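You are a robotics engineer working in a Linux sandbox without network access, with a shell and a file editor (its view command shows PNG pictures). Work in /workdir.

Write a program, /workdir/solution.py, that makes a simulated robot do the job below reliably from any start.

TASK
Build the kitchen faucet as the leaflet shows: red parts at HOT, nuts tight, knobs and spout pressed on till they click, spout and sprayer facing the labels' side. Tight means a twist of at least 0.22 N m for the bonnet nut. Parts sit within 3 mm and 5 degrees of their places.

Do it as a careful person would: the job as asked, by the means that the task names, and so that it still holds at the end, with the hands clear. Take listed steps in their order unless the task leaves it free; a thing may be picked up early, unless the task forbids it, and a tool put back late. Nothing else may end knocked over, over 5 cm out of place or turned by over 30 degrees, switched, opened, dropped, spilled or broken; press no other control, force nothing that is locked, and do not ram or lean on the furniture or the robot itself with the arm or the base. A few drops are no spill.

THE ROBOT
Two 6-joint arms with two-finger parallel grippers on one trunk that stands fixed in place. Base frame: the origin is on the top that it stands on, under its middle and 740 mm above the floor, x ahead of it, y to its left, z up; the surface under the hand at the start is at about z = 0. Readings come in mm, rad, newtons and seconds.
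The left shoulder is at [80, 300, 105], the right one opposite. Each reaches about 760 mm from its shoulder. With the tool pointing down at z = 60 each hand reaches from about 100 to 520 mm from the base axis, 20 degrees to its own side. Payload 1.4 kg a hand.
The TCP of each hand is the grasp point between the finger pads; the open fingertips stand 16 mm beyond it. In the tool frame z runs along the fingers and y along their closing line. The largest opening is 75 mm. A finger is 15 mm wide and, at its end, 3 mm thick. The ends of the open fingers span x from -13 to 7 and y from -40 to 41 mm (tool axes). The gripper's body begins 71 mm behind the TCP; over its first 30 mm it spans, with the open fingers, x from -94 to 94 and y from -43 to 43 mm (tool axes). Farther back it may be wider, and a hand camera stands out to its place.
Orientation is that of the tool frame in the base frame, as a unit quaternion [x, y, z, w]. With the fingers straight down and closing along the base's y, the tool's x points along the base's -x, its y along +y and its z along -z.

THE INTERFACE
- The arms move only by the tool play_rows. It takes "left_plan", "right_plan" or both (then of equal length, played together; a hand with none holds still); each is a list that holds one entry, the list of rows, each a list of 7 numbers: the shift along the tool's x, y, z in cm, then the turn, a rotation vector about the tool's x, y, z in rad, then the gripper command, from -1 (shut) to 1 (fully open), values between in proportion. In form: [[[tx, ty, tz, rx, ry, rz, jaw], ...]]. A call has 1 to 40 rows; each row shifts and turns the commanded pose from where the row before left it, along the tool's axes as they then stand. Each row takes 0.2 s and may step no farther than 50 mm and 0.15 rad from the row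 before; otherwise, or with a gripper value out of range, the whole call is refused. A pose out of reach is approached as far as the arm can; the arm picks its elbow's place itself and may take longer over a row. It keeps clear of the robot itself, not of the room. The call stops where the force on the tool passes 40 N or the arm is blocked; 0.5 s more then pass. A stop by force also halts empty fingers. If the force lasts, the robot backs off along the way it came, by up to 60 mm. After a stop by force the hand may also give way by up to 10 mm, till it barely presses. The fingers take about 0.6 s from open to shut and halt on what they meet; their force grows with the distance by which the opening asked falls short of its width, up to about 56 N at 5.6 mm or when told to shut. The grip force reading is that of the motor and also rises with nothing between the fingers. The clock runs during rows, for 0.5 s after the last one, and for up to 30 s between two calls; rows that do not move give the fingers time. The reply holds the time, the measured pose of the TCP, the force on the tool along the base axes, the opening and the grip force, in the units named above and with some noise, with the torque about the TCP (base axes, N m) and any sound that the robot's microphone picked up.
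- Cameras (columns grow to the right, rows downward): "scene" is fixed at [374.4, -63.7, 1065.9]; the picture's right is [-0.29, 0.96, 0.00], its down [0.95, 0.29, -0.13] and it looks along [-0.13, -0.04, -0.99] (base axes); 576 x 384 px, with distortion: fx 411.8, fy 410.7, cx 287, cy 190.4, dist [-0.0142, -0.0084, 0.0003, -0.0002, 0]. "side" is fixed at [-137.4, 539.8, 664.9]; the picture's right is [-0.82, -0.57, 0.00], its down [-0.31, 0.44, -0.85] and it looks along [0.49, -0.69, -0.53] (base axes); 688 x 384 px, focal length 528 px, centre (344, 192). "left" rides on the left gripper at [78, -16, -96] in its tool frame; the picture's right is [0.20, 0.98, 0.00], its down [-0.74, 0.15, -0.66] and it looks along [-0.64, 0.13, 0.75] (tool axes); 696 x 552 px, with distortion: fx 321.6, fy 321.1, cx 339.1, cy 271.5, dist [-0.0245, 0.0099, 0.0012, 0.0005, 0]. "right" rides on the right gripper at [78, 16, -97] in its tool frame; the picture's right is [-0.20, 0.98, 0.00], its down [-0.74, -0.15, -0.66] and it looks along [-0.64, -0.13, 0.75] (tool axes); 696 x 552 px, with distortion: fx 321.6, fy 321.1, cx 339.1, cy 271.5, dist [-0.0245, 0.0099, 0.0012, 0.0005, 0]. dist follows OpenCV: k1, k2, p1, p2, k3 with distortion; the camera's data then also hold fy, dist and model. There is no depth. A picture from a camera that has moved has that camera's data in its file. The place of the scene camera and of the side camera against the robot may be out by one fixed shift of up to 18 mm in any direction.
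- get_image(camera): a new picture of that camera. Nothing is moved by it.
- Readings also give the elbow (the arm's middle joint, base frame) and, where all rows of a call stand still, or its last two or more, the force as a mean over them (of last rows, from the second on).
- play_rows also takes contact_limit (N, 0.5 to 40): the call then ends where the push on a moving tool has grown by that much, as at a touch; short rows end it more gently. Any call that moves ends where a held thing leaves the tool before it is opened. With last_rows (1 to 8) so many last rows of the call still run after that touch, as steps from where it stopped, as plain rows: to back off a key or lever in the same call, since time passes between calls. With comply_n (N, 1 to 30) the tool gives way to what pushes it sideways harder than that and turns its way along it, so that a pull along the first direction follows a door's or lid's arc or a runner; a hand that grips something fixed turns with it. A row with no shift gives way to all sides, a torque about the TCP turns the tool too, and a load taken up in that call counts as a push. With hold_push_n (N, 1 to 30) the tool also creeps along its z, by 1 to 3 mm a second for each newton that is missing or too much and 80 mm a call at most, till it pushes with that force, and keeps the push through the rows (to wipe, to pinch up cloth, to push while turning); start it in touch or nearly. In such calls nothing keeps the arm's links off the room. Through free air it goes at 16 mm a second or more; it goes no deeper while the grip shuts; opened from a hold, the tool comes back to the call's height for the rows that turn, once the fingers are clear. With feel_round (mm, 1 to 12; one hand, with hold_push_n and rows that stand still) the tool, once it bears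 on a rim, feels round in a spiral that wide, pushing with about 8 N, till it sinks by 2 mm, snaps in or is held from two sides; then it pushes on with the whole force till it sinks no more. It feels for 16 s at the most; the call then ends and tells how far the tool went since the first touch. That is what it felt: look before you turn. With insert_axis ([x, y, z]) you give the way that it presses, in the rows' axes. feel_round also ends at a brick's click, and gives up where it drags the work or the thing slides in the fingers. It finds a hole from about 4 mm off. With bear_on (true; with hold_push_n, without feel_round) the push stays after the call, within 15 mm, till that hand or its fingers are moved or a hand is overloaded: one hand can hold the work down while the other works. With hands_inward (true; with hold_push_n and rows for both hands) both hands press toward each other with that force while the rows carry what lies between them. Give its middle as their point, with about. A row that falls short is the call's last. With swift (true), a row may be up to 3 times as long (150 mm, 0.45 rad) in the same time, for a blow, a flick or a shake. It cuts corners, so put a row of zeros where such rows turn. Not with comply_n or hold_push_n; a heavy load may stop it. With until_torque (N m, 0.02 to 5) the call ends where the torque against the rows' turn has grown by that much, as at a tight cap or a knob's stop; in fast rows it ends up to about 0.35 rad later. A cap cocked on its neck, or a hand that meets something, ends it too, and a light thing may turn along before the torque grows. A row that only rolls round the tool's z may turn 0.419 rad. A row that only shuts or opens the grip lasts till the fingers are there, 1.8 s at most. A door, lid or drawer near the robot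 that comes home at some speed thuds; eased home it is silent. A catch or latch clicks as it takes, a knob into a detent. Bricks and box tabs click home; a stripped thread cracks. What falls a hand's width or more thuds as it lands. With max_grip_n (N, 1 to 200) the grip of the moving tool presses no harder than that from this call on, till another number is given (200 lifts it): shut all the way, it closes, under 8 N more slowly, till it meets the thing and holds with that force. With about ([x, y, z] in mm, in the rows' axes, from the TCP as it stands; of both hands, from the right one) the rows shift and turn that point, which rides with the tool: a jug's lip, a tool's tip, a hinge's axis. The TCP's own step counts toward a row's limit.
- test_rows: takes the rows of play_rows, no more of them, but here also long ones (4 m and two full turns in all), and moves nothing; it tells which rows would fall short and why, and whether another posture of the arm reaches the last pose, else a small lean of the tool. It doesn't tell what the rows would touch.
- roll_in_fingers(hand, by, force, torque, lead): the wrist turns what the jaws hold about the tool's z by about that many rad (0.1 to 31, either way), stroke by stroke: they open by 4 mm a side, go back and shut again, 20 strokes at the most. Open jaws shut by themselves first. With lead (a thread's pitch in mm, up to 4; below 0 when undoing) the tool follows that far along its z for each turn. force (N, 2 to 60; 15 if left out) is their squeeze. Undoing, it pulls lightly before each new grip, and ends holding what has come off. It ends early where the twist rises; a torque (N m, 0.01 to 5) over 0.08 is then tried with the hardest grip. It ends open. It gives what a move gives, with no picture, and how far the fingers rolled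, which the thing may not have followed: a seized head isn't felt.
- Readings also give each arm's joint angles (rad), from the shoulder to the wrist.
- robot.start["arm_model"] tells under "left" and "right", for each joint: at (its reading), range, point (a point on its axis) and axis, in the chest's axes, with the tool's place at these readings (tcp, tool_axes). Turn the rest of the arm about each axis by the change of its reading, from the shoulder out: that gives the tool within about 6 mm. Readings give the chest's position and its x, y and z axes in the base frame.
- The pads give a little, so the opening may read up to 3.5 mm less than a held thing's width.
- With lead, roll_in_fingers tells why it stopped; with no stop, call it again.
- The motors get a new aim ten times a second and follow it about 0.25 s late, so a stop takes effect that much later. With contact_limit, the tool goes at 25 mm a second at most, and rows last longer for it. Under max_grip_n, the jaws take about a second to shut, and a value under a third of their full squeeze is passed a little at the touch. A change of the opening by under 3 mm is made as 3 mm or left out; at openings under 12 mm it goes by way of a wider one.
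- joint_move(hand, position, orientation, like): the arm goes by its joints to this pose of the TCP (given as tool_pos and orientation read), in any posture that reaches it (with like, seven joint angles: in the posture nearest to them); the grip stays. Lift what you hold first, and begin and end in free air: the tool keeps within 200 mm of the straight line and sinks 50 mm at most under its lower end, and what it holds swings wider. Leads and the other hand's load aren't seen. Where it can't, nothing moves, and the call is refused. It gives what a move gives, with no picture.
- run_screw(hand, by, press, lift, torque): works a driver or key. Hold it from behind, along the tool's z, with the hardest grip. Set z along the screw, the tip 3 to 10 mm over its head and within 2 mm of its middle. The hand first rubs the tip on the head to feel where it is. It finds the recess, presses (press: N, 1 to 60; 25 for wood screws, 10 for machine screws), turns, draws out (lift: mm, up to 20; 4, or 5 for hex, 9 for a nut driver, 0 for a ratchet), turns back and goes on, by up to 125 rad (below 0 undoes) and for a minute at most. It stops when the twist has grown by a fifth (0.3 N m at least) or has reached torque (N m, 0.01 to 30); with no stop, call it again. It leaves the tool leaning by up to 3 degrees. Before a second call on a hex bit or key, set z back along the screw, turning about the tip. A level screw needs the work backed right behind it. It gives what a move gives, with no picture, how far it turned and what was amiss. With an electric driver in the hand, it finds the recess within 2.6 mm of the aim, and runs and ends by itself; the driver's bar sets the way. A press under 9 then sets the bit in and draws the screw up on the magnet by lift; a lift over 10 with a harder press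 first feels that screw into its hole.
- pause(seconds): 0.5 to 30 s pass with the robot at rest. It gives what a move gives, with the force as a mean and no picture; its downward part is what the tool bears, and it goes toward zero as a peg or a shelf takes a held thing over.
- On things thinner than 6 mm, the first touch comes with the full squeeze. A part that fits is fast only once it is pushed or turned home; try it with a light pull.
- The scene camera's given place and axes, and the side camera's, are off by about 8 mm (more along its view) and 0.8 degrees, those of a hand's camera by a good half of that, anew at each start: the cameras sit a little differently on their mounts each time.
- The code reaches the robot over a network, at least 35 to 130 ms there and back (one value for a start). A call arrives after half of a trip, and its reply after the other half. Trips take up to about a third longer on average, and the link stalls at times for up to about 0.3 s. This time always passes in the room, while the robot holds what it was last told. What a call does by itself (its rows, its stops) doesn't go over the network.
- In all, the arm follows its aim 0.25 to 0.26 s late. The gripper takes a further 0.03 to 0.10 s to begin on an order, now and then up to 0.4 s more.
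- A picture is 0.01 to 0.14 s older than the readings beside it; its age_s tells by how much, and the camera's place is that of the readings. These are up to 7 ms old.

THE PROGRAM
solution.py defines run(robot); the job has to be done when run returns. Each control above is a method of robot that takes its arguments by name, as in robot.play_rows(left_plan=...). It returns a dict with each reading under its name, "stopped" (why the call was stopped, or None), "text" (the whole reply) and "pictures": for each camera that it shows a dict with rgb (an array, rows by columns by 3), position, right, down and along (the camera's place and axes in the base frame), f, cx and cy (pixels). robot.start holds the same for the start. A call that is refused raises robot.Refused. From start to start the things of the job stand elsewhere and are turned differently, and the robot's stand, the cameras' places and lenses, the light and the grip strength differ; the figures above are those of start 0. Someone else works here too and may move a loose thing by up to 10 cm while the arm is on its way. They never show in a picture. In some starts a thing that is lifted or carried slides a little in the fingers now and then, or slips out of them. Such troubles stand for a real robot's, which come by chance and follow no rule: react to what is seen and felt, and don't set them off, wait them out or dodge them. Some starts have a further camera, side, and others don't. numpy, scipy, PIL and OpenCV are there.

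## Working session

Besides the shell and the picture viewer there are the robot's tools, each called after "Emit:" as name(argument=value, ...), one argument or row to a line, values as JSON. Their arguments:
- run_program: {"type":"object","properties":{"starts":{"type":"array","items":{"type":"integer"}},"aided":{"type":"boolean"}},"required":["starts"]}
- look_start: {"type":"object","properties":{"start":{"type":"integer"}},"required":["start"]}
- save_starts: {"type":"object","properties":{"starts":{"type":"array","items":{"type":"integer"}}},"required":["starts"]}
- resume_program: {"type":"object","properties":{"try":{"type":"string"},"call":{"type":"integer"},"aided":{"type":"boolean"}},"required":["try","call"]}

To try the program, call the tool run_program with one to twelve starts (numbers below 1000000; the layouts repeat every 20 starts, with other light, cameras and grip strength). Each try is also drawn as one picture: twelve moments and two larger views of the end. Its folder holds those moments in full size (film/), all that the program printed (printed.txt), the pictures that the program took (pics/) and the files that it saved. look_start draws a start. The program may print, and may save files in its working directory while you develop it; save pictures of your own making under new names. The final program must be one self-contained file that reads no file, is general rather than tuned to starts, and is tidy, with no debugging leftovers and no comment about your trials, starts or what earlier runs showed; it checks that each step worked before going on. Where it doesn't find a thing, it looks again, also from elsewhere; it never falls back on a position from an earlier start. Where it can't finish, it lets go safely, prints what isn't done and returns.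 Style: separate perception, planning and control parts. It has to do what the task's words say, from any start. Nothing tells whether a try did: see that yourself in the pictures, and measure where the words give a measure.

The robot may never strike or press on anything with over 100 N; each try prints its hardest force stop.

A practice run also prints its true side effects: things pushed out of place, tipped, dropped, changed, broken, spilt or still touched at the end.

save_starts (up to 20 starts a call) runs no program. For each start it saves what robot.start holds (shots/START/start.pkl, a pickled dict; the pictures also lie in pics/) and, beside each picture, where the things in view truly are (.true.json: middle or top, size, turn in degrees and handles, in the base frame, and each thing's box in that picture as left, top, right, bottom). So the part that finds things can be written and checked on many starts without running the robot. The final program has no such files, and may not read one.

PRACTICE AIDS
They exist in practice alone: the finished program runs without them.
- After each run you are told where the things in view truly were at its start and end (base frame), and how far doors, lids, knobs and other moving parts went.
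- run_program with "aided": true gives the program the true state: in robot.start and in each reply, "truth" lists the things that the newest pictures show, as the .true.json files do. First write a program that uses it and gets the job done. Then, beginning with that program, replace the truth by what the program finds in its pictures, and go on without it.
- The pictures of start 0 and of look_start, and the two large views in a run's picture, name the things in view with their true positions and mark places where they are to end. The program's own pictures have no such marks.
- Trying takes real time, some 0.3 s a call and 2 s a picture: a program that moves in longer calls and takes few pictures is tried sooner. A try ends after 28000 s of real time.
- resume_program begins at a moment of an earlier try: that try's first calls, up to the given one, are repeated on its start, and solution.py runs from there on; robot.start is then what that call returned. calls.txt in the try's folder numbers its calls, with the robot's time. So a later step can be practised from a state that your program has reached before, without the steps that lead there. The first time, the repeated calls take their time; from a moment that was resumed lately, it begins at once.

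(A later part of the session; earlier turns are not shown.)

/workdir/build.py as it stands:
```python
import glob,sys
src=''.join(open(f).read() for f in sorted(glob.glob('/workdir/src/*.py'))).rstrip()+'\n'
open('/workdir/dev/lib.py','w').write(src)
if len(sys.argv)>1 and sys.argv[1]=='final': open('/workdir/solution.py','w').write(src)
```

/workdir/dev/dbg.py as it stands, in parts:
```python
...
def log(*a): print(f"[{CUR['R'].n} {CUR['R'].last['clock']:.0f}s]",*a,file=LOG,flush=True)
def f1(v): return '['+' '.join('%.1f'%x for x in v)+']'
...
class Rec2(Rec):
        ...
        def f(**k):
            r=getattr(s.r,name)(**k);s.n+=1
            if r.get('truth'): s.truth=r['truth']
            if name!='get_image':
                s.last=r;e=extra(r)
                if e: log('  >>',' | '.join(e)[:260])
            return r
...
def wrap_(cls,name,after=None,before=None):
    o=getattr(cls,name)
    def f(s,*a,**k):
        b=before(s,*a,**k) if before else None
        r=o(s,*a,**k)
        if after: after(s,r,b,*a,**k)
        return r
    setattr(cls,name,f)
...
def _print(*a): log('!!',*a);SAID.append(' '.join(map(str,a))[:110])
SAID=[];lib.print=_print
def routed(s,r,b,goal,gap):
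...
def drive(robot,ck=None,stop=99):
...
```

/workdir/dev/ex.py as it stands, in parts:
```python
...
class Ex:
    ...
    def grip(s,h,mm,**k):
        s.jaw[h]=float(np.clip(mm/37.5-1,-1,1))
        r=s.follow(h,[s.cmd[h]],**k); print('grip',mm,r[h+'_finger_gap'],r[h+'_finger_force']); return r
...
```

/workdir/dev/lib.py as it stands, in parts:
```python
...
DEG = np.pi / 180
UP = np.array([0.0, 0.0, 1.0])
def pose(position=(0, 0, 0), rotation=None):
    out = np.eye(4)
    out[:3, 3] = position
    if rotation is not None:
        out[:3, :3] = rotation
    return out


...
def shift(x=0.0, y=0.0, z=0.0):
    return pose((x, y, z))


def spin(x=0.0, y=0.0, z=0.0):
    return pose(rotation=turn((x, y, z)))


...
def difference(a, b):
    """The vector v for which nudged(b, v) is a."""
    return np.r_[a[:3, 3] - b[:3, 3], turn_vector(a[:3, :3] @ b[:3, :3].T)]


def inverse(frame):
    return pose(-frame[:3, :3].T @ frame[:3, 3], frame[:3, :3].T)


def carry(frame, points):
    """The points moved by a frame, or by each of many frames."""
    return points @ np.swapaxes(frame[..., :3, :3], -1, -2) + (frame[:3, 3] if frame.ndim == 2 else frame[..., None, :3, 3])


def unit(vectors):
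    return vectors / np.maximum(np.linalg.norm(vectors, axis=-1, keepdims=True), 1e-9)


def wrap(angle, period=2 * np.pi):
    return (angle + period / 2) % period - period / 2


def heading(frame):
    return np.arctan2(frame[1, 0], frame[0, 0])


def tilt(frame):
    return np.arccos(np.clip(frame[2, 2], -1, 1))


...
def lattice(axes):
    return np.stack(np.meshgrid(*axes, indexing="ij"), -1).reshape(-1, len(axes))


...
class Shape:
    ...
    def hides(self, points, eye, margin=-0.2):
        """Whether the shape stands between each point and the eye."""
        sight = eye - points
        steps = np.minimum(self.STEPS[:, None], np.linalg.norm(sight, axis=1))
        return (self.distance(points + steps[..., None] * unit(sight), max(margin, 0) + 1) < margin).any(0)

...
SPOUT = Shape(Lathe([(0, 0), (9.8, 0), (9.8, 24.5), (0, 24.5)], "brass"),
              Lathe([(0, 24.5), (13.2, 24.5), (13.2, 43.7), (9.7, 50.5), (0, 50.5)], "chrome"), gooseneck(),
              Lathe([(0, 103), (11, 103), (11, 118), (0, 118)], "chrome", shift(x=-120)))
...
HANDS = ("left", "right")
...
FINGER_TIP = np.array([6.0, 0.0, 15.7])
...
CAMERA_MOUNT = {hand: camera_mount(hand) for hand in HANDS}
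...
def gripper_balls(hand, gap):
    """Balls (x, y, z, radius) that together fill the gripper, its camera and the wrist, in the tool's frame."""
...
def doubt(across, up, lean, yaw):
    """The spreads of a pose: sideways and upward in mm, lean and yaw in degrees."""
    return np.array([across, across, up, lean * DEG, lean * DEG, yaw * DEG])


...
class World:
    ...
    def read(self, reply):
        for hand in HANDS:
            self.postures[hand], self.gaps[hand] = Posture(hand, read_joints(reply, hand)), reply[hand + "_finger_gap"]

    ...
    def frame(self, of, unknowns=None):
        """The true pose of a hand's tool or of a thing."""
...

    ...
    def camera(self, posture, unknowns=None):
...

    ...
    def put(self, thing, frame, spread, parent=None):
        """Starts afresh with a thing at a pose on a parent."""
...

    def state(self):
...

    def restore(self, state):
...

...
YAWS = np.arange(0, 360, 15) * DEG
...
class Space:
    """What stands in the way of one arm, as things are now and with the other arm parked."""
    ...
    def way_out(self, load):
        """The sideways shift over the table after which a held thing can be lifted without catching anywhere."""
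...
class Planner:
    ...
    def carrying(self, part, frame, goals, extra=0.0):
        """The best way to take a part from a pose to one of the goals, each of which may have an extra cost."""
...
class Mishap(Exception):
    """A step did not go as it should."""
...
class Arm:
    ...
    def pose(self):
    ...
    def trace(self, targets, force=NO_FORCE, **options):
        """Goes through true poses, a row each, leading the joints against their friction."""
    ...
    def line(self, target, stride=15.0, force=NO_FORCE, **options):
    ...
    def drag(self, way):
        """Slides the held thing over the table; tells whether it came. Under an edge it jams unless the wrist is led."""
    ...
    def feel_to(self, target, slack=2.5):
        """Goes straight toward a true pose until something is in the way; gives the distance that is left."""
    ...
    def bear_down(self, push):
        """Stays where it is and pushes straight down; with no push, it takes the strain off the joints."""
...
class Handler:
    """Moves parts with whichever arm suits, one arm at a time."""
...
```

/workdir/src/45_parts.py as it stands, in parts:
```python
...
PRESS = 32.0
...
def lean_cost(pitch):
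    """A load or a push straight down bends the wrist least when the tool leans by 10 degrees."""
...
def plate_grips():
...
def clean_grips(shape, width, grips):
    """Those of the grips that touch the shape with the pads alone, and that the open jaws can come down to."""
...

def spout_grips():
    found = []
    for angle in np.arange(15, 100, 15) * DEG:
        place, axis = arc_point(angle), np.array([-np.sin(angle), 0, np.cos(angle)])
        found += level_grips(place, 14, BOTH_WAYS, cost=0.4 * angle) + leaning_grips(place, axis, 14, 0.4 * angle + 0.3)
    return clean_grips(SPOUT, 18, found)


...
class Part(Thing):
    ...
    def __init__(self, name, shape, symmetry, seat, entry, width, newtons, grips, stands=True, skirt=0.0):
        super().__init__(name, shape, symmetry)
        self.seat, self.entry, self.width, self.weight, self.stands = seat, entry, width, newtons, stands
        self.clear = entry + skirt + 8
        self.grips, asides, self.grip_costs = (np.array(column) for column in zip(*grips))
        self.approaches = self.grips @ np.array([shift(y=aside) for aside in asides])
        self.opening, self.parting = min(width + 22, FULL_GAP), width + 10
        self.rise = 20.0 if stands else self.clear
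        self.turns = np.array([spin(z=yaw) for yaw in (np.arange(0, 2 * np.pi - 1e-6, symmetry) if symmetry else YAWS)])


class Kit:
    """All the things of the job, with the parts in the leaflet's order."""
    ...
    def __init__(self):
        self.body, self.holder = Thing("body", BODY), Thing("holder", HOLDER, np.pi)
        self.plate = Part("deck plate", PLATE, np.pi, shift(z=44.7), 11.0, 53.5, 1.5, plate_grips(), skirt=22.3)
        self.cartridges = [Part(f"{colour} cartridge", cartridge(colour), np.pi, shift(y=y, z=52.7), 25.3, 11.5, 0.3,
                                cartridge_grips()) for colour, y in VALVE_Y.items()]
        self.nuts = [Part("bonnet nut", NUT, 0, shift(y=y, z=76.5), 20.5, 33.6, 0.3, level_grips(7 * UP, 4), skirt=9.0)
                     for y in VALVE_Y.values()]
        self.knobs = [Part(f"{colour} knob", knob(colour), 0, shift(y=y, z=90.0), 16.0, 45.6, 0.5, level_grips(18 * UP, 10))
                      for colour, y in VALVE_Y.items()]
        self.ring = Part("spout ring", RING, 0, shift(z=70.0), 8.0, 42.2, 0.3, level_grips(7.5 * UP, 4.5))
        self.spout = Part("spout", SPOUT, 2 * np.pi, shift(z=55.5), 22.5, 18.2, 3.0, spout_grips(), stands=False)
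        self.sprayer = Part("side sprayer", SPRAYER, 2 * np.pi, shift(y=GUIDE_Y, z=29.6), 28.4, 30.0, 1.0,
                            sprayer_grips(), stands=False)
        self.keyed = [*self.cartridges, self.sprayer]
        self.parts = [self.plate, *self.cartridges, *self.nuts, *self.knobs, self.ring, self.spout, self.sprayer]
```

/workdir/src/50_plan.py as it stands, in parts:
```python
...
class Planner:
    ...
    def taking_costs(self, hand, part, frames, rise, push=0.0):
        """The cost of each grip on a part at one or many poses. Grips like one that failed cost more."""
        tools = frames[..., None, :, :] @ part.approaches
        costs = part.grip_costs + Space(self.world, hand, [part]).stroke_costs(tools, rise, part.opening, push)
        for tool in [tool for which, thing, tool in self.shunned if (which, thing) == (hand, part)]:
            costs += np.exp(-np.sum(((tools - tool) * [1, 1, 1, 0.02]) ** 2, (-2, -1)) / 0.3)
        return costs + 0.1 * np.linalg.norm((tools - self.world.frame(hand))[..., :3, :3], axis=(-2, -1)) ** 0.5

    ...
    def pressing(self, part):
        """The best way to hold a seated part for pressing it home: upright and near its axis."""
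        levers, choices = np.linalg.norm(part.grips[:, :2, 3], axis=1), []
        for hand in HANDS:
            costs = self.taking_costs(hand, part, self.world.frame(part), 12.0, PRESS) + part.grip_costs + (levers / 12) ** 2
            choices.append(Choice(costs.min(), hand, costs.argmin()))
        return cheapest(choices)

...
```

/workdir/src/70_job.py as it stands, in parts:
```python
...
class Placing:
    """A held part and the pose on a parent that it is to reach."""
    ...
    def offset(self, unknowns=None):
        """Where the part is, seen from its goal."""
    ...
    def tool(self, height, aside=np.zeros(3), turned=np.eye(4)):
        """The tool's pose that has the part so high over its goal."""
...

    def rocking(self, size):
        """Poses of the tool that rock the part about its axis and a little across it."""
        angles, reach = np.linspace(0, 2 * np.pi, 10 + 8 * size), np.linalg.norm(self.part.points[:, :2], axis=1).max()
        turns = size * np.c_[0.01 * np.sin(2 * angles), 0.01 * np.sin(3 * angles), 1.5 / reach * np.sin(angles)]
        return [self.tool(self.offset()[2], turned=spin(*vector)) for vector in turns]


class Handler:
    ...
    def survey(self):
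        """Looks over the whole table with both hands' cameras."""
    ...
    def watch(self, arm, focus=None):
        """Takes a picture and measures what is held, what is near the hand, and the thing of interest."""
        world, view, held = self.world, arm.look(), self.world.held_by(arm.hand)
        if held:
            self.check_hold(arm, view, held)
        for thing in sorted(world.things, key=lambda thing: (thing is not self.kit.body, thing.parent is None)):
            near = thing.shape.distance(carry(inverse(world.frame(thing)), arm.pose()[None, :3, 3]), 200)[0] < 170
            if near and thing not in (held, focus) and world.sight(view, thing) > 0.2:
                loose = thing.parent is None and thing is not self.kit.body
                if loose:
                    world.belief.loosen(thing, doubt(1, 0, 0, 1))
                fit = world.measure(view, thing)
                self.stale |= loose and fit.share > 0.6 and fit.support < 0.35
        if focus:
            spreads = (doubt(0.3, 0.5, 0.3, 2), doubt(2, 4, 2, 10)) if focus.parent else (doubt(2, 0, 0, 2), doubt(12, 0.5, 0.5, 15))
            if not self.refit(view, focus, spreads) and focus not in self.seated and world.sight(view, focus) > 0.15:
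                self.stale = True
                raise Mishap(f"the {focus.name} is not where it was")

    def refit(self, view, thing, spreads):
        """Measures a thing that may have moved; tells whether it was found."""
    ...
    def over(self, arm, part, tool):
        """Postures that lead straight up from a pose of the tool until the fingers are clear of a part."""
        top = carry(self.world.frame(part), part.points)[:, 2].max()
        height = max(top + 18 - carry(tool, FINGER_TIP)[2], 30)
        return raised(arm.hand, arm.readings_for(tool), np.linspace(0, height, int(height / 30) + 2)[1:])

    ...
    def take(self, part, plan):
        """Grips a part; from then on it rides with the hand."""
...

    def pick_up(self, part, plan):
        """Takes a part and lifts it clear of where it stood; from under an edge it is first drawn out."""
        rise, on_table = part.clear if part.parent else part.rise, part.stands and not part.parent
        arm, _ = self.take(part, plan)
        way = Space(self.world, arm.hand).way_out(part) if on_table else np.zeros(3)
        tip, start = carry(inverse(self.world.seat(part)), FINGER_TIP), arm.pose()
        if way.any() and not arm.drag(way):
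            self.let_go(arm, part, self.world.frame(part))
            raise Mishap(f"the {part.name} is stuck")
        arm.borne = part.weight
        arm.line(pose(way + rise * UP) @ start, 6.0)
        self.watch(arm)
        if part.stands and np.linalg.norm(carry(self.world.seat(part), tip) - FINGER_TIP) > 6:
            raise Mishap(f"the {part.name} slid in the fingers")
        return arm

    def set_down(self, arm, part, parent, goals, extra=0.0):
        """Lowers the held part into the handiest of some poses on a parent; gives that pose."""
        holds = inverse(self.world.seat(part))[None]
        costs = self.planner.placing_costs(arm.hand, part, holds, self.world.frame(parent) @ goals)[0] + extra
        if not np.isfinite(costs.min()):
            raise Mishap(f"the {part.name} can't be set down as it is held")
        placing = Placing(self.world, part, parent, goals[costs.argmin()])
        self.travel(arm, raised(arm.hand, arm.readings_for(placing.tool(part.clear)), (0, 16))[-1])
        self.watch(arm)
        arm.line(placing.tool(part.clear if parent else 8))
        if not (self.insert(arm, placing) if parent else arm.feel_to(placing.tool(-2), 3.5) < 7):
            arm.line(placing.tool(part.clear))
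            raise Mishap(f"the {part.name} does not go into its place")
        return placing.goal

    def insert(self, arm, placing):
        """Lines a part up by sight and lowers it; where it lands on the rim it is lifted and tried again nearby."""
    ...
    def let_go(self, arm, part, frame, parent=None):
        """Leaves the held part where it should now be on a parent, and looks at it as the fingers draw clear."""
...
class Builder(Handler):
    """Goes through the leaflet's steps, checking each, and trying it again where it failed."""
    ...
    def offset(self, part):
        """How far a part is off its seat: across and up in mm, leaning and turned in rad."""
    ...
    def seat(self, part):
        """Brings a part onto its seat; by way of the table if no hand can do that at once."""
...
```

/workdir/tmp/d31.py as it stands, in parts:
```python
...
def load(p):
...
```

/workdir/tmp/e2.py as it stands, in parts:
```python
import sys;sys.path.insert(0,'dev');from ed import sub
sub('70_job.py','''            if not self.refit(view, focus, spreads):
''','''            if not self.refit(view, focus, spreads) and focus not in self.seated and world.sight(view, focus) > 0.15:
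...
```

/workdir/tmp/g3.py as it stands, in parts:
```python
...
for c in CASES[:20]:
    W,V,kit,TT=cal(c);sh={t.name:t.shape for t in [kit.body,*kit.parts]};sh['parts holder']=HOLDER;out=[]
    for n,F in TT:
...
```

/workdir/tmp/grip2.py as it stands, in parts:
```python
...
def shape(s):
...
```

```bash
cd /workdir && cat > tmp/e4.py <<'E'
import sys;sys.path.insert(0,'dev');from ed import sub
sub('45_parts.py','53.5, 1.5, plate_grips()','53.5, 1.3, plate_grips()')
sub('45_parts.py','33.6, 0.3, level','33.6, 0.6, level')
sub('45_parts.py','18.2, 3.0, spout_grips()','18.2, 1.5, spout_grips()')
sub('45_parts.py','''    return clean_grips(SPOUT, 18, found)
''','''    return [grip._replace(cost=grip.cost + 2 * unseen(SPOUT, 18, grip.tool)) for grip in clean_grips(SPOUT, 18, found)]
''')
sub('45_parts.py','''def spout_grips():''','''def unseen(shape, width, tool):
    """For each hand, the share of a held shape's lower end that its camera can't see."""
    shares = []
    for hand in HANDS:
        camera, (centres, radii) = tool @ CAMERA_MOUNT[hand], gripper_balls(hand, width)
        eye = camera[:3, 3]
        points = lattice([(0, 0), (0,), (0, 15, 30, 45)]) + np.repeat([[-14], [14]], 4, 0) * unit(np.cross(UP, eye))
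        local, rays = carry(inverse(camera), points), carry(inverse(tool), np.linspace(points, eye, 60)[:45])
        behind = (np.linalg.norm(rays[:, :, None] - centres, axis=3) < radii + 2).any((0, 2))
        outside = np.any(np.abs(local[:, :2]) > local[:, 2:] * [1.0, 0.8], 1)
        shares.append(np.mean(behind | outside | shape.hides(points, eye, 0.5)))
    return np.array(shares)


def spout_grips():''')
sub('45_parts.py','''        self.grips, asides, self.grip_costs = (np.array(column) for column in zip(*grips))
        self.approaches = self.grips @ np.array([shift(y=aside) for aside in asides])
''','''        self.grips = np.array([grip.tool for grip in grips])
        self.approaches = np.array([grip.tool @ shift(y=grip.aside) for grip in grips])
        self.grip_costs = dict(zip(HANDS, np.transpose([np.broadcast_to(grip.cost, len(HANDS)) for grip in grips])))
''')
sub('50_plan.py','costs = part.grip_costs + Space','costs = part.grip_costs[hand] + Space')
sub('50_plan.py','''            costs = self.taking_costs(hand, part, self.world.frame(part), 12.0, PRESS) + part.grip_costs + (levers / 12) ** 2
''','''            costs = self.taking_costs(hand, part, self.world.frame(part), 12.0, PRESS) + (levers / 12) ** 2
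            costs += lean_cost(np.arccos(-part.grips[:, 2, 2]))
''')
sub('70_job.py','''    def rocking(self, size):
        """Poses of the tool that rock the part about its axis and a little across it."""
        angles, reach = np.linspace(0, 2 * np.pi, 10 + 8 * size), np.linalg.norm(self.part.points[:, :2], axis=1).max()
        turns = size * np.c_[0.01 * np.sin(2 * angles), 0.01 * np.sin(3 * angles), 1.5 / reach * np.sin(angles)]
        return [self.tool(self.offset()[2], turned=spin(*vector)) for vector in turns]
''','''    def rocking(self, size, rise=0.0):
        """Poses of the tool that rock the part about its axis and a little across it, rising by so much."""
        angles, reach = np.linspace(0, 2 * np.pi, 10 + 8 * size), np.linalg.norm(self.part.points[:, :2], axis=1).max()
        turns = size * np.c_[0.01 * np.sin(2 * angles), 0.01 * np.sin(3 * angles), 1.5 / reach * np.sin(angles)]
        heights = self.offset()[2] + np.linspace(0, rise, len(turns))
        return [self.tool(height, turned=spin(*vector)) for height, vector in zip(heights, turns)]
''')
E
python3 tmp/e4.py && python3 build.py && cat > tmp/d35.py <<'E'
import sys,os;sys.path.insert(0,'/workdir/dev');os.chdir('/workdir/tmp')
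from hx import *
t=time.time();k=Kit();print(time.time()-t,len(k.spout.grips))
for g in k.spout.grips[::3]: print(g[:3,3].round(0),'pitch %.0f'%(np.arccos(-g[2,2])/DEG),'head %.0f'%(heading(g)/DEG),unseen(SPOUT,18,g))
E
OMP_NUM_THREADS=1 python3 tmp/d35.py
```

```text
1.5084030628204346 273
[ -2.   0. 136.] pitch 15 head 180 [0.75 0.75]
[ -2.   0. 136.] pitch 10 head 180 [0. 0.]
[ -1.  -0. 136.] pitch 20 head -0 [0. 0.]
[ -1.  -0. 136.] pitch 38 head -0 [0.5 0.5]
[ -2.   0. 135.] pitch 10 head -169 [0.5 0.5]
[ -1.  -0. 135.] pitch 30 head 162 [0.88 1.  ]
[ -8.   0. 151.] pitch 15 head -0 [0.75 0.75]
[ -8.   0. 151.] pitch 10 head 180 [0.12 0.12]
[ -7.  -0. 151.] pitch 20 head -0 [0. 0.]
[ -9.   0. 150.] pitch 38 head 180 [0.5 0.5]
[ -7.  -0. 149.] pitch 46 head -0 [1. 1.]
[ -8.  -0. 150.] pitch 10 head 168 [0.38 0.38]
[ -8.   0. 150.] pitch 10 head -174 [0.38 0.38]
[ -8.   0. 150.] pitch 10 head -164 [0.25 0.38]
[ -8.   0. 150.] pitch 20 head -171 [0.88 0.75]
[ -7.   0. 149.] pitch 30 head -170 [1.   0.88]
[-18.   0. 163.] pitch 15 head -0 [0.75 0.75]
[-18.   0. 163.] pitch 10 head 180 [0.38 0.38]
[-17.  -0. 163.] pitch 20 head -0 [0.12 0.12]
[-19.   0. 162.] pitch 38 head 180 [0.5 0.5]
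[-16.  -0. 162.] pitch 46 head -0 [1. 1.]
[-18.  -0. 162.] pitch 10 head 170 [0.38 0.38]
[-17.  -0. 162.] pitch 10 head -4 [0. 0.]
[-17.   0. 162.] pitch 10 head -173 [0.5  0.25]
[-18.   0. 162.] pitch 10 head -173 [0.25 0.38]
[-17.  -0. 162.] pitch 20 head 175 [0. 1.]
[-17.   0. 162.] pitch 20 head 5 [0.12 0.  ]
[-17.  -0. 162.] pitch 30 head 175 [0.62 1.  ]
[-17.   0. 162.] pitch 30 head 5 [0.88 0.62]
[-17.   1. 162.] pitch 40 head -177 [1.   0.88]
[-30.   0. 173.] pitch 15 head -0 [0.75 0.75]
[-30.   0. 172.] pitch 10 head 180 [0.38 0.38]
[-29.  -0. 173.] pitch 20 head -0 [0.75 0.75]
[-31.   0. 172.] pitch 38 head 180 [0.75 0.75]
[-29.  -0. 171.] pitch 46 head -0 [1. 1.]
[-30.  -0. 172.] pitch 10 head 174 [0.  0.5]
[-30.  -0. 172.] pitch 10 head -6 [0.75 0.5 ]
[-30.  -0. 172.] pitch 10 head 178 [0.25 0.5 ]
[-30.   0. 172.] pitch 10 head 2 [0.  0.5]
[-30.   0. 172.] pitch 10 head -174 [0.62 0.  ]
[-30.   0. 172.] pitch 10 head 6 [0.75 0.75]
[-31.  -0. 172.] pitch 20 head 169 [0.25 0.5 ]
[-30.  -1. 172.] pitch 20 head 174 [0.   0.75]
[-29.  -0. 172.] pitch 20 head -2 [0.38 0.75]
[-30.   1. 172.] pitch 20 head -174 [0.75 0.  ]
[-30.   1. 172.] pitch 20 head -166 [0.62 0.  ]
[-29.  -0. 171.] pitch 30 head 179 [0.12 1.  ]
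[-29.   0. 171.] pitch 30 head 1 [1. 1.]
[-29.  -1. 171.] pitch 40 head 2 [1. 1.]
[-44.   0. 179.] pitch 15 head 180 [0.38 0.38]
[-44.   0. 178.] pitch 0 head -0 [0.75 0.75]
[-45.   0. 179.] pitch 20 head 180 [0.25 0.25]
[-44.  -0. 179.] pitch 30 head -0 [1. 1.]
[-46.   0. 177.] pitch 46 head 180 [0.75 0.75]
[-45.  -0. 178.] pitch 10 head -2 [0.75 0.75]
[-44.  -0. 178.] pitch 10 head 177 [0.   0.62]
[-44.  -0. 178.] pitch 10 head -2 [0.75 0.75]
[-44.   0. 178.] pitch 10 head -179 [0.5  0.25]
[-44.   0. 178.] pitch 10 head 2 [0.75 0.75]
[-45.   0. 178.] pitch 10 head -177 [0.62 0.  ]
[-45.   0. 178.] pitch 10 head 2 [0.75 0.75]
[-45.  -1. 178.] pitch 20 head 172 [0.   0.88]
[-44.  -1. 178.] pitch 20 head -5 [0.75 0.62]
[-44.  -0. 178.] pitch 20 head -180 [0.25 1.  ]
[-44.   0. 178.] pitch 20 head -0 [1. 1.]
[-44.   1. 178.] pitch 20 head -175 [0.5 0. ]
[-45.   1. 178.] pitch 20 head 8 [0.5  0.75]
[-45.  -0. 177.] pitch 30 head 167 [0.   0.38]
[-44.   0. 177.] pitch 30 head 177 [1. 0.]
[-44.  -1. 177.] pitch 40 head -172 [0. 1.]
[-44.   1. 177.] pitch 40 head -8 [1. 1.]
[-60.   0. 180.] pitch 0 head 180 [0.5 0.5]
[-60.  -0. 181.] pitch 10 head -0 [1. 1.]
[-61.   0. 181.] pitch 30 head 180 [0.5 0.5]
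[-59.  -0. 180.] pitch 38 head -0 [1. 1.]
[-60.  -0. 180.] pitch 10 head 179 [0.25 0.5 ]
[-60.  -0. 180.] pitch 10 head -1 [0.75 0.75]
[-60.  -0. 180.] pitch 10 head -179 [0.12 1.  ]
[-60.  -0. 180.] pitch 10 head 1 [1. 1.]
[-60.   0. 180.] pitch 10 head 179 [1.   0.12]
[-60.   0. 180.] pitch 10 head 0 [0.88 0.75]
[-60.   0. 180.] pitch 10 head -179 [0.5  0.25]
[-61.  -0. 180.] pitch 20 head -3 [0.88 0.75]
[-60.  -1. 180.] pitch 20 head 180 [0.   0.38]
[-60.  -1. 180.] pitch 20 head 3 [0.88 1.  ]
[-59.   0. 180.] pitch 20 head 177 [0.88 0.25]
[-60.   1. 180.] pitch 20 head -3 [1.   0.88]
[-60.   1. 180.] pitch 20 head -177 [0.5 0. ]
[-61.   0. 180.] pitch 20 head 3 [0.75 0.88]
[-59.  -0. 179.] pitch 30 head -172 [0. 1.]
[-59.   0. 179.] pitch 30 head -8 [1. 1.]
```

```bash
cd /workdir && cat > tmp/e5.py <<'E'
import sys;sys.path.insert(0,'dev');from ed import sub
s=open('src/70_job.py').read()
a=s.index('    def pick_up(');b=s.index('    def set_down(')
sub('70_job.py',s[a:b],'''    def lift(self, arm, part, parent):
        """Lifts a part that stood on a parent; from under an edge it is first drawn out. Tells whether it came."""
        way, start = np.zeros(3) if parent else Space(self.world, arm.hand).way_out(part), arm.pose()
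        if way.any() and not arm.drag(way):
            return False
        arm.borne, tip = part.weight, carry(inverse(self.world.seat(part)), FINGER_TIP)
        arm.line(pose(way + (part.clear if parent else part.rise) * UP) @ start, 6.0)
        self.watch(arm)
        if np.linalg.norm(carry(self.world.seat(part), tip) - FINGER_TIP) > 6:
            raise Mishap(f"the {part.name} slid in the fingers")
        return True

    def draw_out(self, arm, part):
        """Rocks a part up out of its hole; the light holder comes along while it cants. Tells whether it came alone."""
        world, holder = self.world, self.kit.holder
        placing = Placing(world, part, None, pose(world.frame(part)[:3, 3]) @ spin(z=heading(world.frame(part))))
        stood, arm.borne = holder in world.things and world.frame(holder), part.weight
        for size in (2, 3, 4):
            for rise in (8, 14):
                arm.trace(placing.rocking(size, rise))
            arm.line(placing.tool(part.clear + 4), 6.0)
            view = self.watch(arm)
            if stood is False or not self.refit(view, holder, (doubt(3, 0.3, 0.3, 3), doubt(6, 18, 3, 6))):
                return True
            risen = carry(world.frame(holder), holder.points)[:, 2].min() > 6 or tilt(world.frame(holder)) > 6 * DEG
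            if not risen:
                return True
            arm.feel_to(placing.tool(0))
            world.put(holder, stood, doubt(4, 0.1, 0.1, 4))
        return False

    def pick_up(self, part, plan):
        """Takes a part and lifts it clear of where it stood."""
        parent = part.parent
        arm, _ = self.take(part, plan)
        if not (self.lift(arm, part, parent) if part.stands else self.draw_out(arm, part)):
            self.let_go(arm, part, self.world.frame(part))
            raise Mishap(f"the {part.name} is stuck")
        return arm

''')
sub('70_job.py','''                raise Mishap(f"the {focus.name} is not where it was")
''','''                raise Mishap(f"the {focus.name} is not where it was")
        return view
''')
s=open('dev/dbg.py').read()
s=s.replace("SAID=[];","""SAID=[];wrap_(Handler,'draw_out',lambda s,r,b,arm,part:log('  drawn',r,'holder',f1(difference(s.world.frame(s.kit.holder),b)/[1,1,1,DEG,DEG,DEG]),arm.reply[arm.hand+'_force']),lambda s,*a:s.world.frame(s.kit.holder))
""")
open('dev/dbg.py','w').write(s)
E
python3 tmp/e5.py && python3 build.py && cat > solution.py <<'E'
import sys; sys.path.insert(0,'/workdir/dev')
from dbg import *
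def run(robot):
    R=CUR['R']=Rec2(robot);B=Builder(R);W=B.world;k=B.kit;part=k.spout;out=[]
    B.survey()
    goals=part.seat@np.array([spin(z=y) for y in YAWS]);extra=(YAWS>0)+0.3*np.abs(wrap(YAWS))
    hz=lambda:[t for t in R.truth if t['name']=='parts holder']
    try:
      for i,(ex,ey) in enumerate([(0,0),(2,0),(-2,0),(0,2),(0,-2)]*2):
        arm,c=B.take(part,lambda:B.planner.carrying(part,W.frame(part),W.frame(k.body)@goals,extra))
        if i%3!=2: B.planner.shunned.pop()
        F=W.frame(part);arm.borne=part.weight;res=[]
        for mode in (('straight','rock') if i<5 else ('rock','straight')):
            pl=Placing(W,part,None,pose(F[:3,3])@spin(z=heading(F))@spin(x=ex*DEG,y=ey*DEG))
            if mode=='rock':
                for rise in (8,9): arm.trace(pl.rocking(2,rise))
            else: arm.line(pl.tool(17),6.0)
            v=B.watch(arm);h=hz();z=h[0]['middle'][2]-15 if h else -99
            st=W.state();f=B.refit(v,k.holder,(doubt(3,.3,.3,3),doubt(6,18,3,6)));H=W.frame(k.holder);W.restore(st)
            res.append('%s %.0f(%s %.0f/%.0f)'%(mode[0],z,f and 'v' or '-',H[2,3],tilt(H)/DEG));log('EXP',ex,ey,res[-1],'spout up %.0f'%pl.offset()[2],arm.reply[arm.hand+'_force'])
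            pl=Placing(W,part,None,F);arm.feel_to(pl.tool(-1));arm.bear_down(0.)
        out.append(f'{ex},{ey}: '+' '.join(res))
        B.let_go(arm,part,W.frame(part))
    except Exception as e: log(traceback.format_exc());out.append(repr(e))
    print(' | '.join(out))
E
python3 -c "
import json;print(json.load(open('/workdir/shots/0/pics/000_scene.true.json')))" | cut -c1-600
```

```text
{'time_s': 0.0, 'things': [{'name': 'deck plate', 'centre': [219.0, -155.0, 13.0], 'size': [258.0, 54.0, 25.0], 'yaw': 130.0, 'tilt': 0, 'foot_top_z': [0.0, 25.0], 'box': [224, 149, 320, 203]}, {'name': 'red cartridge', 'centre': [63.0, -55.0, 27.0], 'size': [26.0, 20.0, 54.0], 'yaw': 13.0, 'tilt': 0, 'foot_top_z': [0.0, 54.0], 'box': [322, 125, 331, 136]}, {'name': 'blue cartridge', 'centre': [349.0, 22.0, 27.0], 'size': [26.0, 20.0, 54.0], 'yaw': -97.0, 'tilt': 0, 'foot_top_z': [0.0, 54.0], 'box': [318, 239, 328, 247]}, {'name': 'spout ring', 'centre': [233.0, -355.0, 8.0], 'size': [42.0, 42
```

```bash
cd /workdir && sed -i "s/h\[0\]\['middle'\]/h[0]['centre']/" solution.py && grep -c centre solution.py
```

```text
1
```

Emit:
run_program(
  starts=[11,6,12,0],
  aided=true,
)

```text
start 11: the program ran to its end; ended at 318 s after 182 calls; force stops 0; side effects: none; picture: runs/032_start11/film.png
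truly, at the start (base frame, mm): deck plate middle [254.0, -13.0, 13.0], turned -66.0 degrees; red cartridge middle [361.0, 159.0, 27.0], turned -18.0 degrees; blue cartridge middle [493.0, 222.0, 27.0], turned -111.0 degrees; spout ring middle [260.0, -185.0, 8.0], turned -101.0 degrees; side sprayer middle [378.0, -395.0, 60.0], turned 140.0 degrees; bonnet nut middle [101.0, 79.0, 6.0], turned -12.0 degrees; red knob middle [441.0, -24.0, 19.0], turned 25.0 degrees; bonnet nut middle [224.0, 228.0, 6.0], turned -171.0 degrees; blue knob middle [451.0, 141.0, 19.0], turned 6.0 degrees; spout middle [347.0, -256.0, 101.0], turned 166.0 degrees; panel cover middle [345.0, 395.0, 30.0], turned -180.0 degrees; cover rest middle [345.0, 395.0, 9.0], turned -90.0 degrees; parts holder middle [279.0, -302.0, 15.0], turned -104.0 degrees; faucet leaflet middle [604.0, -114.0, 133.0], turned -88.0 degrees; panel leaflet middle [614.0, 670.0, 133.0], turned -90.0 degrees
truly, at the end (base frame, mm): deck plate middle [254.0, -13.0, 13.0], turned -66.0 degrees; red cartridge middle [361.0, 159.0, 27.0], turned -18.0 degrees; blue cartridge middle [493.0, 222.0, 27.0], turned -111.0 degrees; spout ring middle [260.0, -185.0, 8.0], turned -101.0 degrees; side sprayer middle [378.0, -395.0, 60.0], turned 140.0 degrees; bonnet nut middle [101.0, 79.0, 6.0], turned -12.0 degrees; red knob middle [441.0, -24.0, 19.0], turned 25.0 degrees; bonnet nut middle [224.0, 228.0, 6.0], turned -171.0 degrees; blue knob middle [451.0, 141.0, 19.0], turned 6.0 degrees; spout middle [292.0, -301.0, 28.0], turned -176.0 degrees; parts holder middle [275.0, -302.0, 15.0], turned -112.0 degrees; faucet leaflet middle [604.0, -114.0, 133.0], turned -88.0 degrees; panel cover middle [345.0,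 395.0, 30.0], turned -180.0 degrees; cover rest middle [345.0, 395.0, 9.0], turned -90.0 degrees
0,0: s 0(v -0/0) r 0(v -0/0) | 2,0: s 0(v -0/0) r 0(v -0/0) | -2,0: s 0(v -3/1) r 0(- -0/0) | 0,2: s 0(v -0/0) r 0(v -0/0) | 0,-2: s 0(v -0/0) r 0(v -0/0) | 0,0: r 0(v -0/0) s 0(v -0/0) | Mishap('the spout is not where it was')

start 6: the program ran to its end; ended at 441 s after 271 calls; force stops 0; side effects: none; picture: runs/032_start6/film.png
truly, at the start (base frame, mm): deck plate middle [255.0, -90.0, 13.0], turned -91.0 degrees; red cartridge middle [136.0, -14.0, 27.0], turned 162.0 degrees; blue cartridge middle [312.0, -138.0, 27.0], turned 3.0 degrees; spout ring middle [156.0, -229.0, 8.0], turned 108.0 degrees; side sprayer middle [271.0, -384.0, 66.0], turned -12.0 degrees; bonnet nut middle [277.0, 113.0, 6.0], turned 63.0 degrees; red knob middle [350.0, 92.0, 19.0], turned -63.0 degrees; bonnet nut middle [359.0, 214.0, 6.0], turned 15.0 degrees; blue knob middle [438.0, 207.0, 19.0], turned -39.0 degrees; spout middle [359.0, -287.0, 101.0], turned -162.0 degrees; panel cover middle [345.0, 345.0, 30.0], turned -180.0 degrees; cover rest middle [345.0, 345.0, 9.0], turned -90.0 degrees; faucet leaflet middle [569.0, -179.0, 133.0], turned -96.0 degrees; parts holder middle [325.0, -362.0, 15.0], turned -72.0 degrees; panel leaflet middle [614.0, 620.0, 133.0], turned -90.0 degrees
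truly, at the end (base frame, mm): deck plate middle [255.0, -90.0, 13.0], turned -91.0 degrees; red cartridge middle [136.0, -14.0, 27.0], turned 162.0 degrees; blue cartridge middle [312.0, -138.0, 27.0], turned 3.0 degrees; spout ring middle [156.0, -229.0, 8.0], turned 108.0 degrees; side sprayer middle [274.0, -372.0, 66.0], turned -17.0 degrees; bonnet nut middle [277.0, 113.0, 6.0], turned 63.0 degrees; red knob middle [350.0, 92.0, 19.0], turned -63.0 degrees; bonnet nut middle [359.0, 214.0, 6.0], turned 15.0 degrees; blue knob middle [438.0, 207.0, 19.0], turned -39.0 degrees; spout middle [362.0, -284.0, 100.0], turned -160.0 degrees; parts holder middle [329.0, -354.0, 15.0], turned -77.0 degrees; faucet leaflet middle [569.0, -179.0, 133.0], turned -96.0 degrees; panel cover middle [345.0, 345.0, 30.0], turned -180.0 degrees
0,0: s 0(- -0/0) r 0(- -0/0) | 2,0: s 0(- -0/0) r 0(- -0/0) | -2,0: s 0(- -0/0) r 5(- -0/0) | 0,2: s 0(v -0/0) r 0(v -0/0) | 0,-2: s 0(v -0/0) r 0(v -0/0) | 0,0: r 0(v -0/0) s 0(v -0/0) | 2,0: r 0(- -0/0) s 0(- -0/0) | -2,0: r 0(- -0/0) s 0(- -0/0) | 0,2: r 0(- -0/0) s 0(- -0/0) | 0,-2: r 0(v 0/0) s 0(v -0/0)

start 12: the program ran to its end; ended at 461 s after 285 calls; force stops 0; side effects: none; picture: runs/032_start12/film.png
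truly, at the start (base frame, mm): deck plate middle [225.0, 60.0, 13.0], turned -68.0 degrees; red cartridge middle [438.0, 45.0, 27.0], turned -55.0 degrees; blue cartridge middle [357.0, 172.0, 27.0], turned 166.0 degrees; spout ring middle [105.0, -26.0, 8.0], turned 146.0 degrees; side sprayer middle [302.0, -337.0, 60.0], turned 54.0 degrees; bonnet nut middle [148.0, 251.0, 6.0], turned 32.0 degrees; red knob middle [410.0, 239.0, 19.0], turned -100.0 degrees; bonnet nut middle [176.0, 323.0, 6.0], turned 3.0 degrees; blue knob middle [343.0, 287.0, 19.0], turned 0.0 degrees; spout middle [363.0, -193.0, 101.0], turned 161.0 degrees; parts holder middle [291.0, -233.0, 15.0], turned -109.0 degrees; panel cover middle [345.0, 445.0, 30.0], turned -180.0 degrees; cover rest middle [345.0, 445.0, 9.0], turned -90.0 degrees; faucet leaflet middle [611.0, -16.0, 133.0], turned -89.0 degrees
truly, at the end (base frame, mm): deck plate middle [225.0, 60.0, 13.0], turned -68.0 degrees; red cartridge middle [438.0, 45.0, 27.0], turned -55.0 degrees; blue cartridge middle [357.0, 172.0, 27.0], turned 166.0 degrees; spout ring middle [105.0, -26.0, 8.0], turned 146.0 degrees; side sprayer middle [302.0, -337.0, 60.0], turned 54.0 degrees; bonnet nut middle [148.0, 251.0, 6.0], turned 32.0 degrees; red knob middle [410.0, 239.0, 19.0], turned -100.0 degrees; bonnet nut middle [176.0, 323.0, 6.0], turned 3.0 degrees; blue knob middle [343.0, 287.0, 19.0], turned 0.0 degrees; spout middle [375.0, -203.0, 100.0], turned 152.0 degrees; parts holder middle [294.0, -237.0, 15.0], turned -111.0 degrees; faucet leaflet middle [611.0, -16.0, 133.0], turned -89.0 degrees; panel cover middle [345.0, 445.0, 30.0], turned -180.0 degrees; cover rest middle [345.0, 445.0, 9.0], turned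 -90.0 degrees
0,0: s 0(v -1/0) r 0(v -0/0) | 2,0: s 0(v -0/0) r 0(v -0/0) | -2,0: s 0(v -0/0) r 0(v -0/0) | 0,2: s 0(v -1/0) r 0(v -0/0) | 0,-2: s 0(v -1/0) r 0(v -0/0) | 0,0: r 0(v -0/0) s 0(v -0/0) | 2,0: r 0(v -0/0) s 0(v -0/0) | -2,0: r 0(v -0/0) s 0(v -1/1) | 0,2: r 0(v -0/0) s 0(v -0/0) | 0,-2: r 0(v 0/0) s 0(v 0/0)

start 0: the program ran to its end; ended at 327 s after 190 calls; force stops 0; side effects: none; picture: runs/032_start0/film.png
truly, at the start (base frame, mm): deck plate middle [219.0, -155.0, 13.0], turned 130.0 degrees; red cartridge middle [63.0, -55.0, 27.0], turned 13.0 degrees; blue cartridge middle [349.0, 22.0, 27.0], turned -97.0 degrees; spout ring middle [233.0, -355.0, 8.0], turned -36.0 degrees; side sprayer middle [457.0, -458.0, 60.0], turned 77.0 degrees; bonnet nut middle [249.0, 62.0, 6.0], turned -86.0 degrees; red knob middle [441.0, -144.0, 19.0], turned -178.0 degrees; bonnet nut middle [363.0, 127.0, 6.0], turned -76.0 degrees; blue knob middle [452.0, 14.0, 19.0], turned 61.0 degrees; spout middle [352.0, -420.0, 101.0], turned 162.0 degrees; panel cover middle [345.0, 245.0, 30.0], turned -180.0 degrees; cover rest middle [345.0, 245.0, 9.0], turned -90.0 degrees; faucet leaflet middle [615.0, -228.0, 133.0], turned -91.0 degrees; parts holder middle [281.0, -461.0, 15.0], turned -108.0 degrees; panel leaflet middle [614.0, 520.0, 133.0], turned -90.0 degrees
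truly, at the end (base frame, mm): deck plate middle [219.0, -155.0, 13.0], turned 130.0 degrees; red cartridge middle [63.0, -55.0, 27.0], turned 13.0 degrees; blue cartridge middle [349.0, 22.0, 27.0], turned -97.0 degrees; spout ring middle [233.0, -355.0, 8.0], turned -36.0 degrees; side sprayer middle [457.0, -458.0, 60.0], turned 77.0 degrees; bonnet nut middle [249.0, 62.0, 6.0], turned -86.0 degrees; red knob middle [441.0, -144.0, 19.0], turned -178.0 degrees; bonnet nut middle [363.0, 127.0, 6.0], turned -76.0 degrees; blue knob middle [452.0, 14.0, 19.0], turned 61.0 degrees; spout middle [391.0, -386.0, 50.0], turned -30.0 degrees; parts holder middle [285.0, -450.0, 15.0], turned -107.0 degrees; faucet leaflet middle [615.0, -228.0, 133.0], turned -91.0 degrees
0,0: s 0(- -0/0) r 0(- -0/0) | 2,0: s 0(- -0/0) r 0(- -0/0) | -2,0: s 0(v 0/0) r 0(v -0/0) | 0,2: s 0(- -0/0) r 0(- -0/0) | 0,-2: s 0(v 0/0) r 0(v 0/0) | 0,0: r 0(v -0/0) s 0(v 0/0) | Mishap('the spout is not where it was')
```

```bash
cd /workdir && ./lg 032_start11 152 190 s t b w | cut -c1-210 | tail -22; ./lg 032_start0 160 190 s b w | cut -c1-210 | tail -16; ls runs/032_start11/o01[5-9]* runs/032_start0/o01[6-9]*
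```

```text
155 see bod .71 0.3/0.0; hol .65 1.2/0.8; spr .77 0.2/0.0; spo .82 1.5/0.5; spo .81 1.6/0.3
159 see spo .74 0.7/0.2; spo .74 0.7/0.2
163 see bod .78 1.0/0.2; spr .78 0.1/0.0; spo .84 0.4/0.1; spo .84 0.6/0.1
164 settled x1 [-0.3 0.6 -0.0] [0.0 0.2 -0.2]
165 felt [0.1 0.4 -0.4] [-0.1 0.0 -0.1] F [1.2, -0.7, 0.9]
165 reached spout right cost 4.1 pitch 28 head 66 goal 18 miss [0.1 0.4 -0.4]
166 gap 19.0 58.7
169 see spo .76 1.7/1.1; spo .76 1.9/1.1; bod .77 1.2/0.1; spr .65 0.1/0.1
169 EXP 0 0 r 0(v -0/0) spout up 16 [2.6, -0.5, 0.4]
170 >> row 3 (right): touch
171 >> row 2 (right): touch
171 felt [-7.9 0.0 14.2] [-0.5 -1.0 -0.7] F [-0.1, -0.4, 0.9]
172 bear 0 moved [-5.8 1.7 2.1] [-1.4 0.4 0.2] F [1.0, -0.8, -0.5] T [-0.09, -0.02, 0.03]
174 see spo .80 0.2/0.1; spo .81 0.2/0.1; bod .77 0.9/0.1; spr .66 0.2/0.1
174 EXP 0 0 s 0(v -0/0) spout up 19 [-1.3, 0.3, -3.7]
175 >> row 3 (right): touch
176 >> row 3 (right): touch
176 felt [-17.8 -0.2 13.8] [-2.6 0.5 -0.3] F [0.8, 1.6, 0.3]
177 bear 0 moved [-8.1 1.1 3.1] [-1.7 -0.3 0.4] F [1.4, -1.1, -1.1] T [-0.05, -0.01, 0.0]
178 bear 0 moved [-10.6 -0.2 0.5] [-1.7 0.7 0.1] F [0.2, -1.2, -0.3] T [-0.01, -0.01, 0.02]
182 see r spr .67 0.2/0.3; spo .39 3.6/3.1; spo .36 11.5/7.9
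182 Traceback (most recent call last):
174 felt [0.7 0.3 -1.1] [0.2 0.2 -0.1] F [2.1, -0.5, 0.5]
174 reached spout right cost 1.9 pitch 32 head -131 goal 0 miss [0.7 0.3 -1.1]
175 gap 18.9 56.1
178 see spo .76 3.3/4.5; spo .68 4.2/4.6
178 EXP 0 0 r 0(v -0/0) spout up 14 [2.5, -0.4, -0.1]
179 felt [2.2 0.3 1.1] [-0.2 -0.5 0.4] F [2.7, -1.0, 0.3]
180 bear 0 moved [-0.0 0.0 -0.1] [0.0 0.0 -0.0] F [1.0, -0.8, -0.1] T [-0.02, 0.18, -0.01]
182 see spo .68 0.1/0.0; spo .68 0.1/0.1
182 EXP 0 0 s 0(v 0/0) spout up 16 [-1.2, 0.4, -3.5]
183 >> row 3 (right): touch
184 >> row 3 (right): touch
184 felt [-9.5 3.0 18.0] [0.1 -0.6 0.5] F [-1.6, 0.4, -0.9]
185 bear 0 moved [-2.4 1.4 0.4] [0.2 0.6 0.2] F [1.0, -0.3, -1.5] T [-0.07, -0.04, 0.0]
186 bear 0 moved [-3.5 1.1 -0.4] [0.4 0.7 0.2] F [1.8, 0.5, -1.0] T [-0.07, -0.02, -0.02]
190 see spo .13 9.6/6.4; spo .26 12.2/14.0
190 Traceback (most recent call last):
runs/032_start0/o0165.jpg
runs/032_start0/o0168.jpg
runs/032_start0/o0172.jpg
runs/032_start0/o0178.jpg
runs/032_start0/o0182.jpg
runs/032_start0/o0190.jpg
runs/032_start11/o0155.jpg
runs/032_start11/o0159.jpg
runs/032_start11/o0163.jpg
runs/032_start11/o0169.jpg
runs/032_start11/o0174.jpg
runs/032_start11/o0182.jpg
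```

```bash
cd /workdir
cat > tmp/devsol.py <<'E'
import sys; sys.path.insert(0,'/workdir/dev')
from dbg import *
def run(robot):
    drive(robot)
E
cp tmp/devsol.py solution.py
```

```text
(no output)
```

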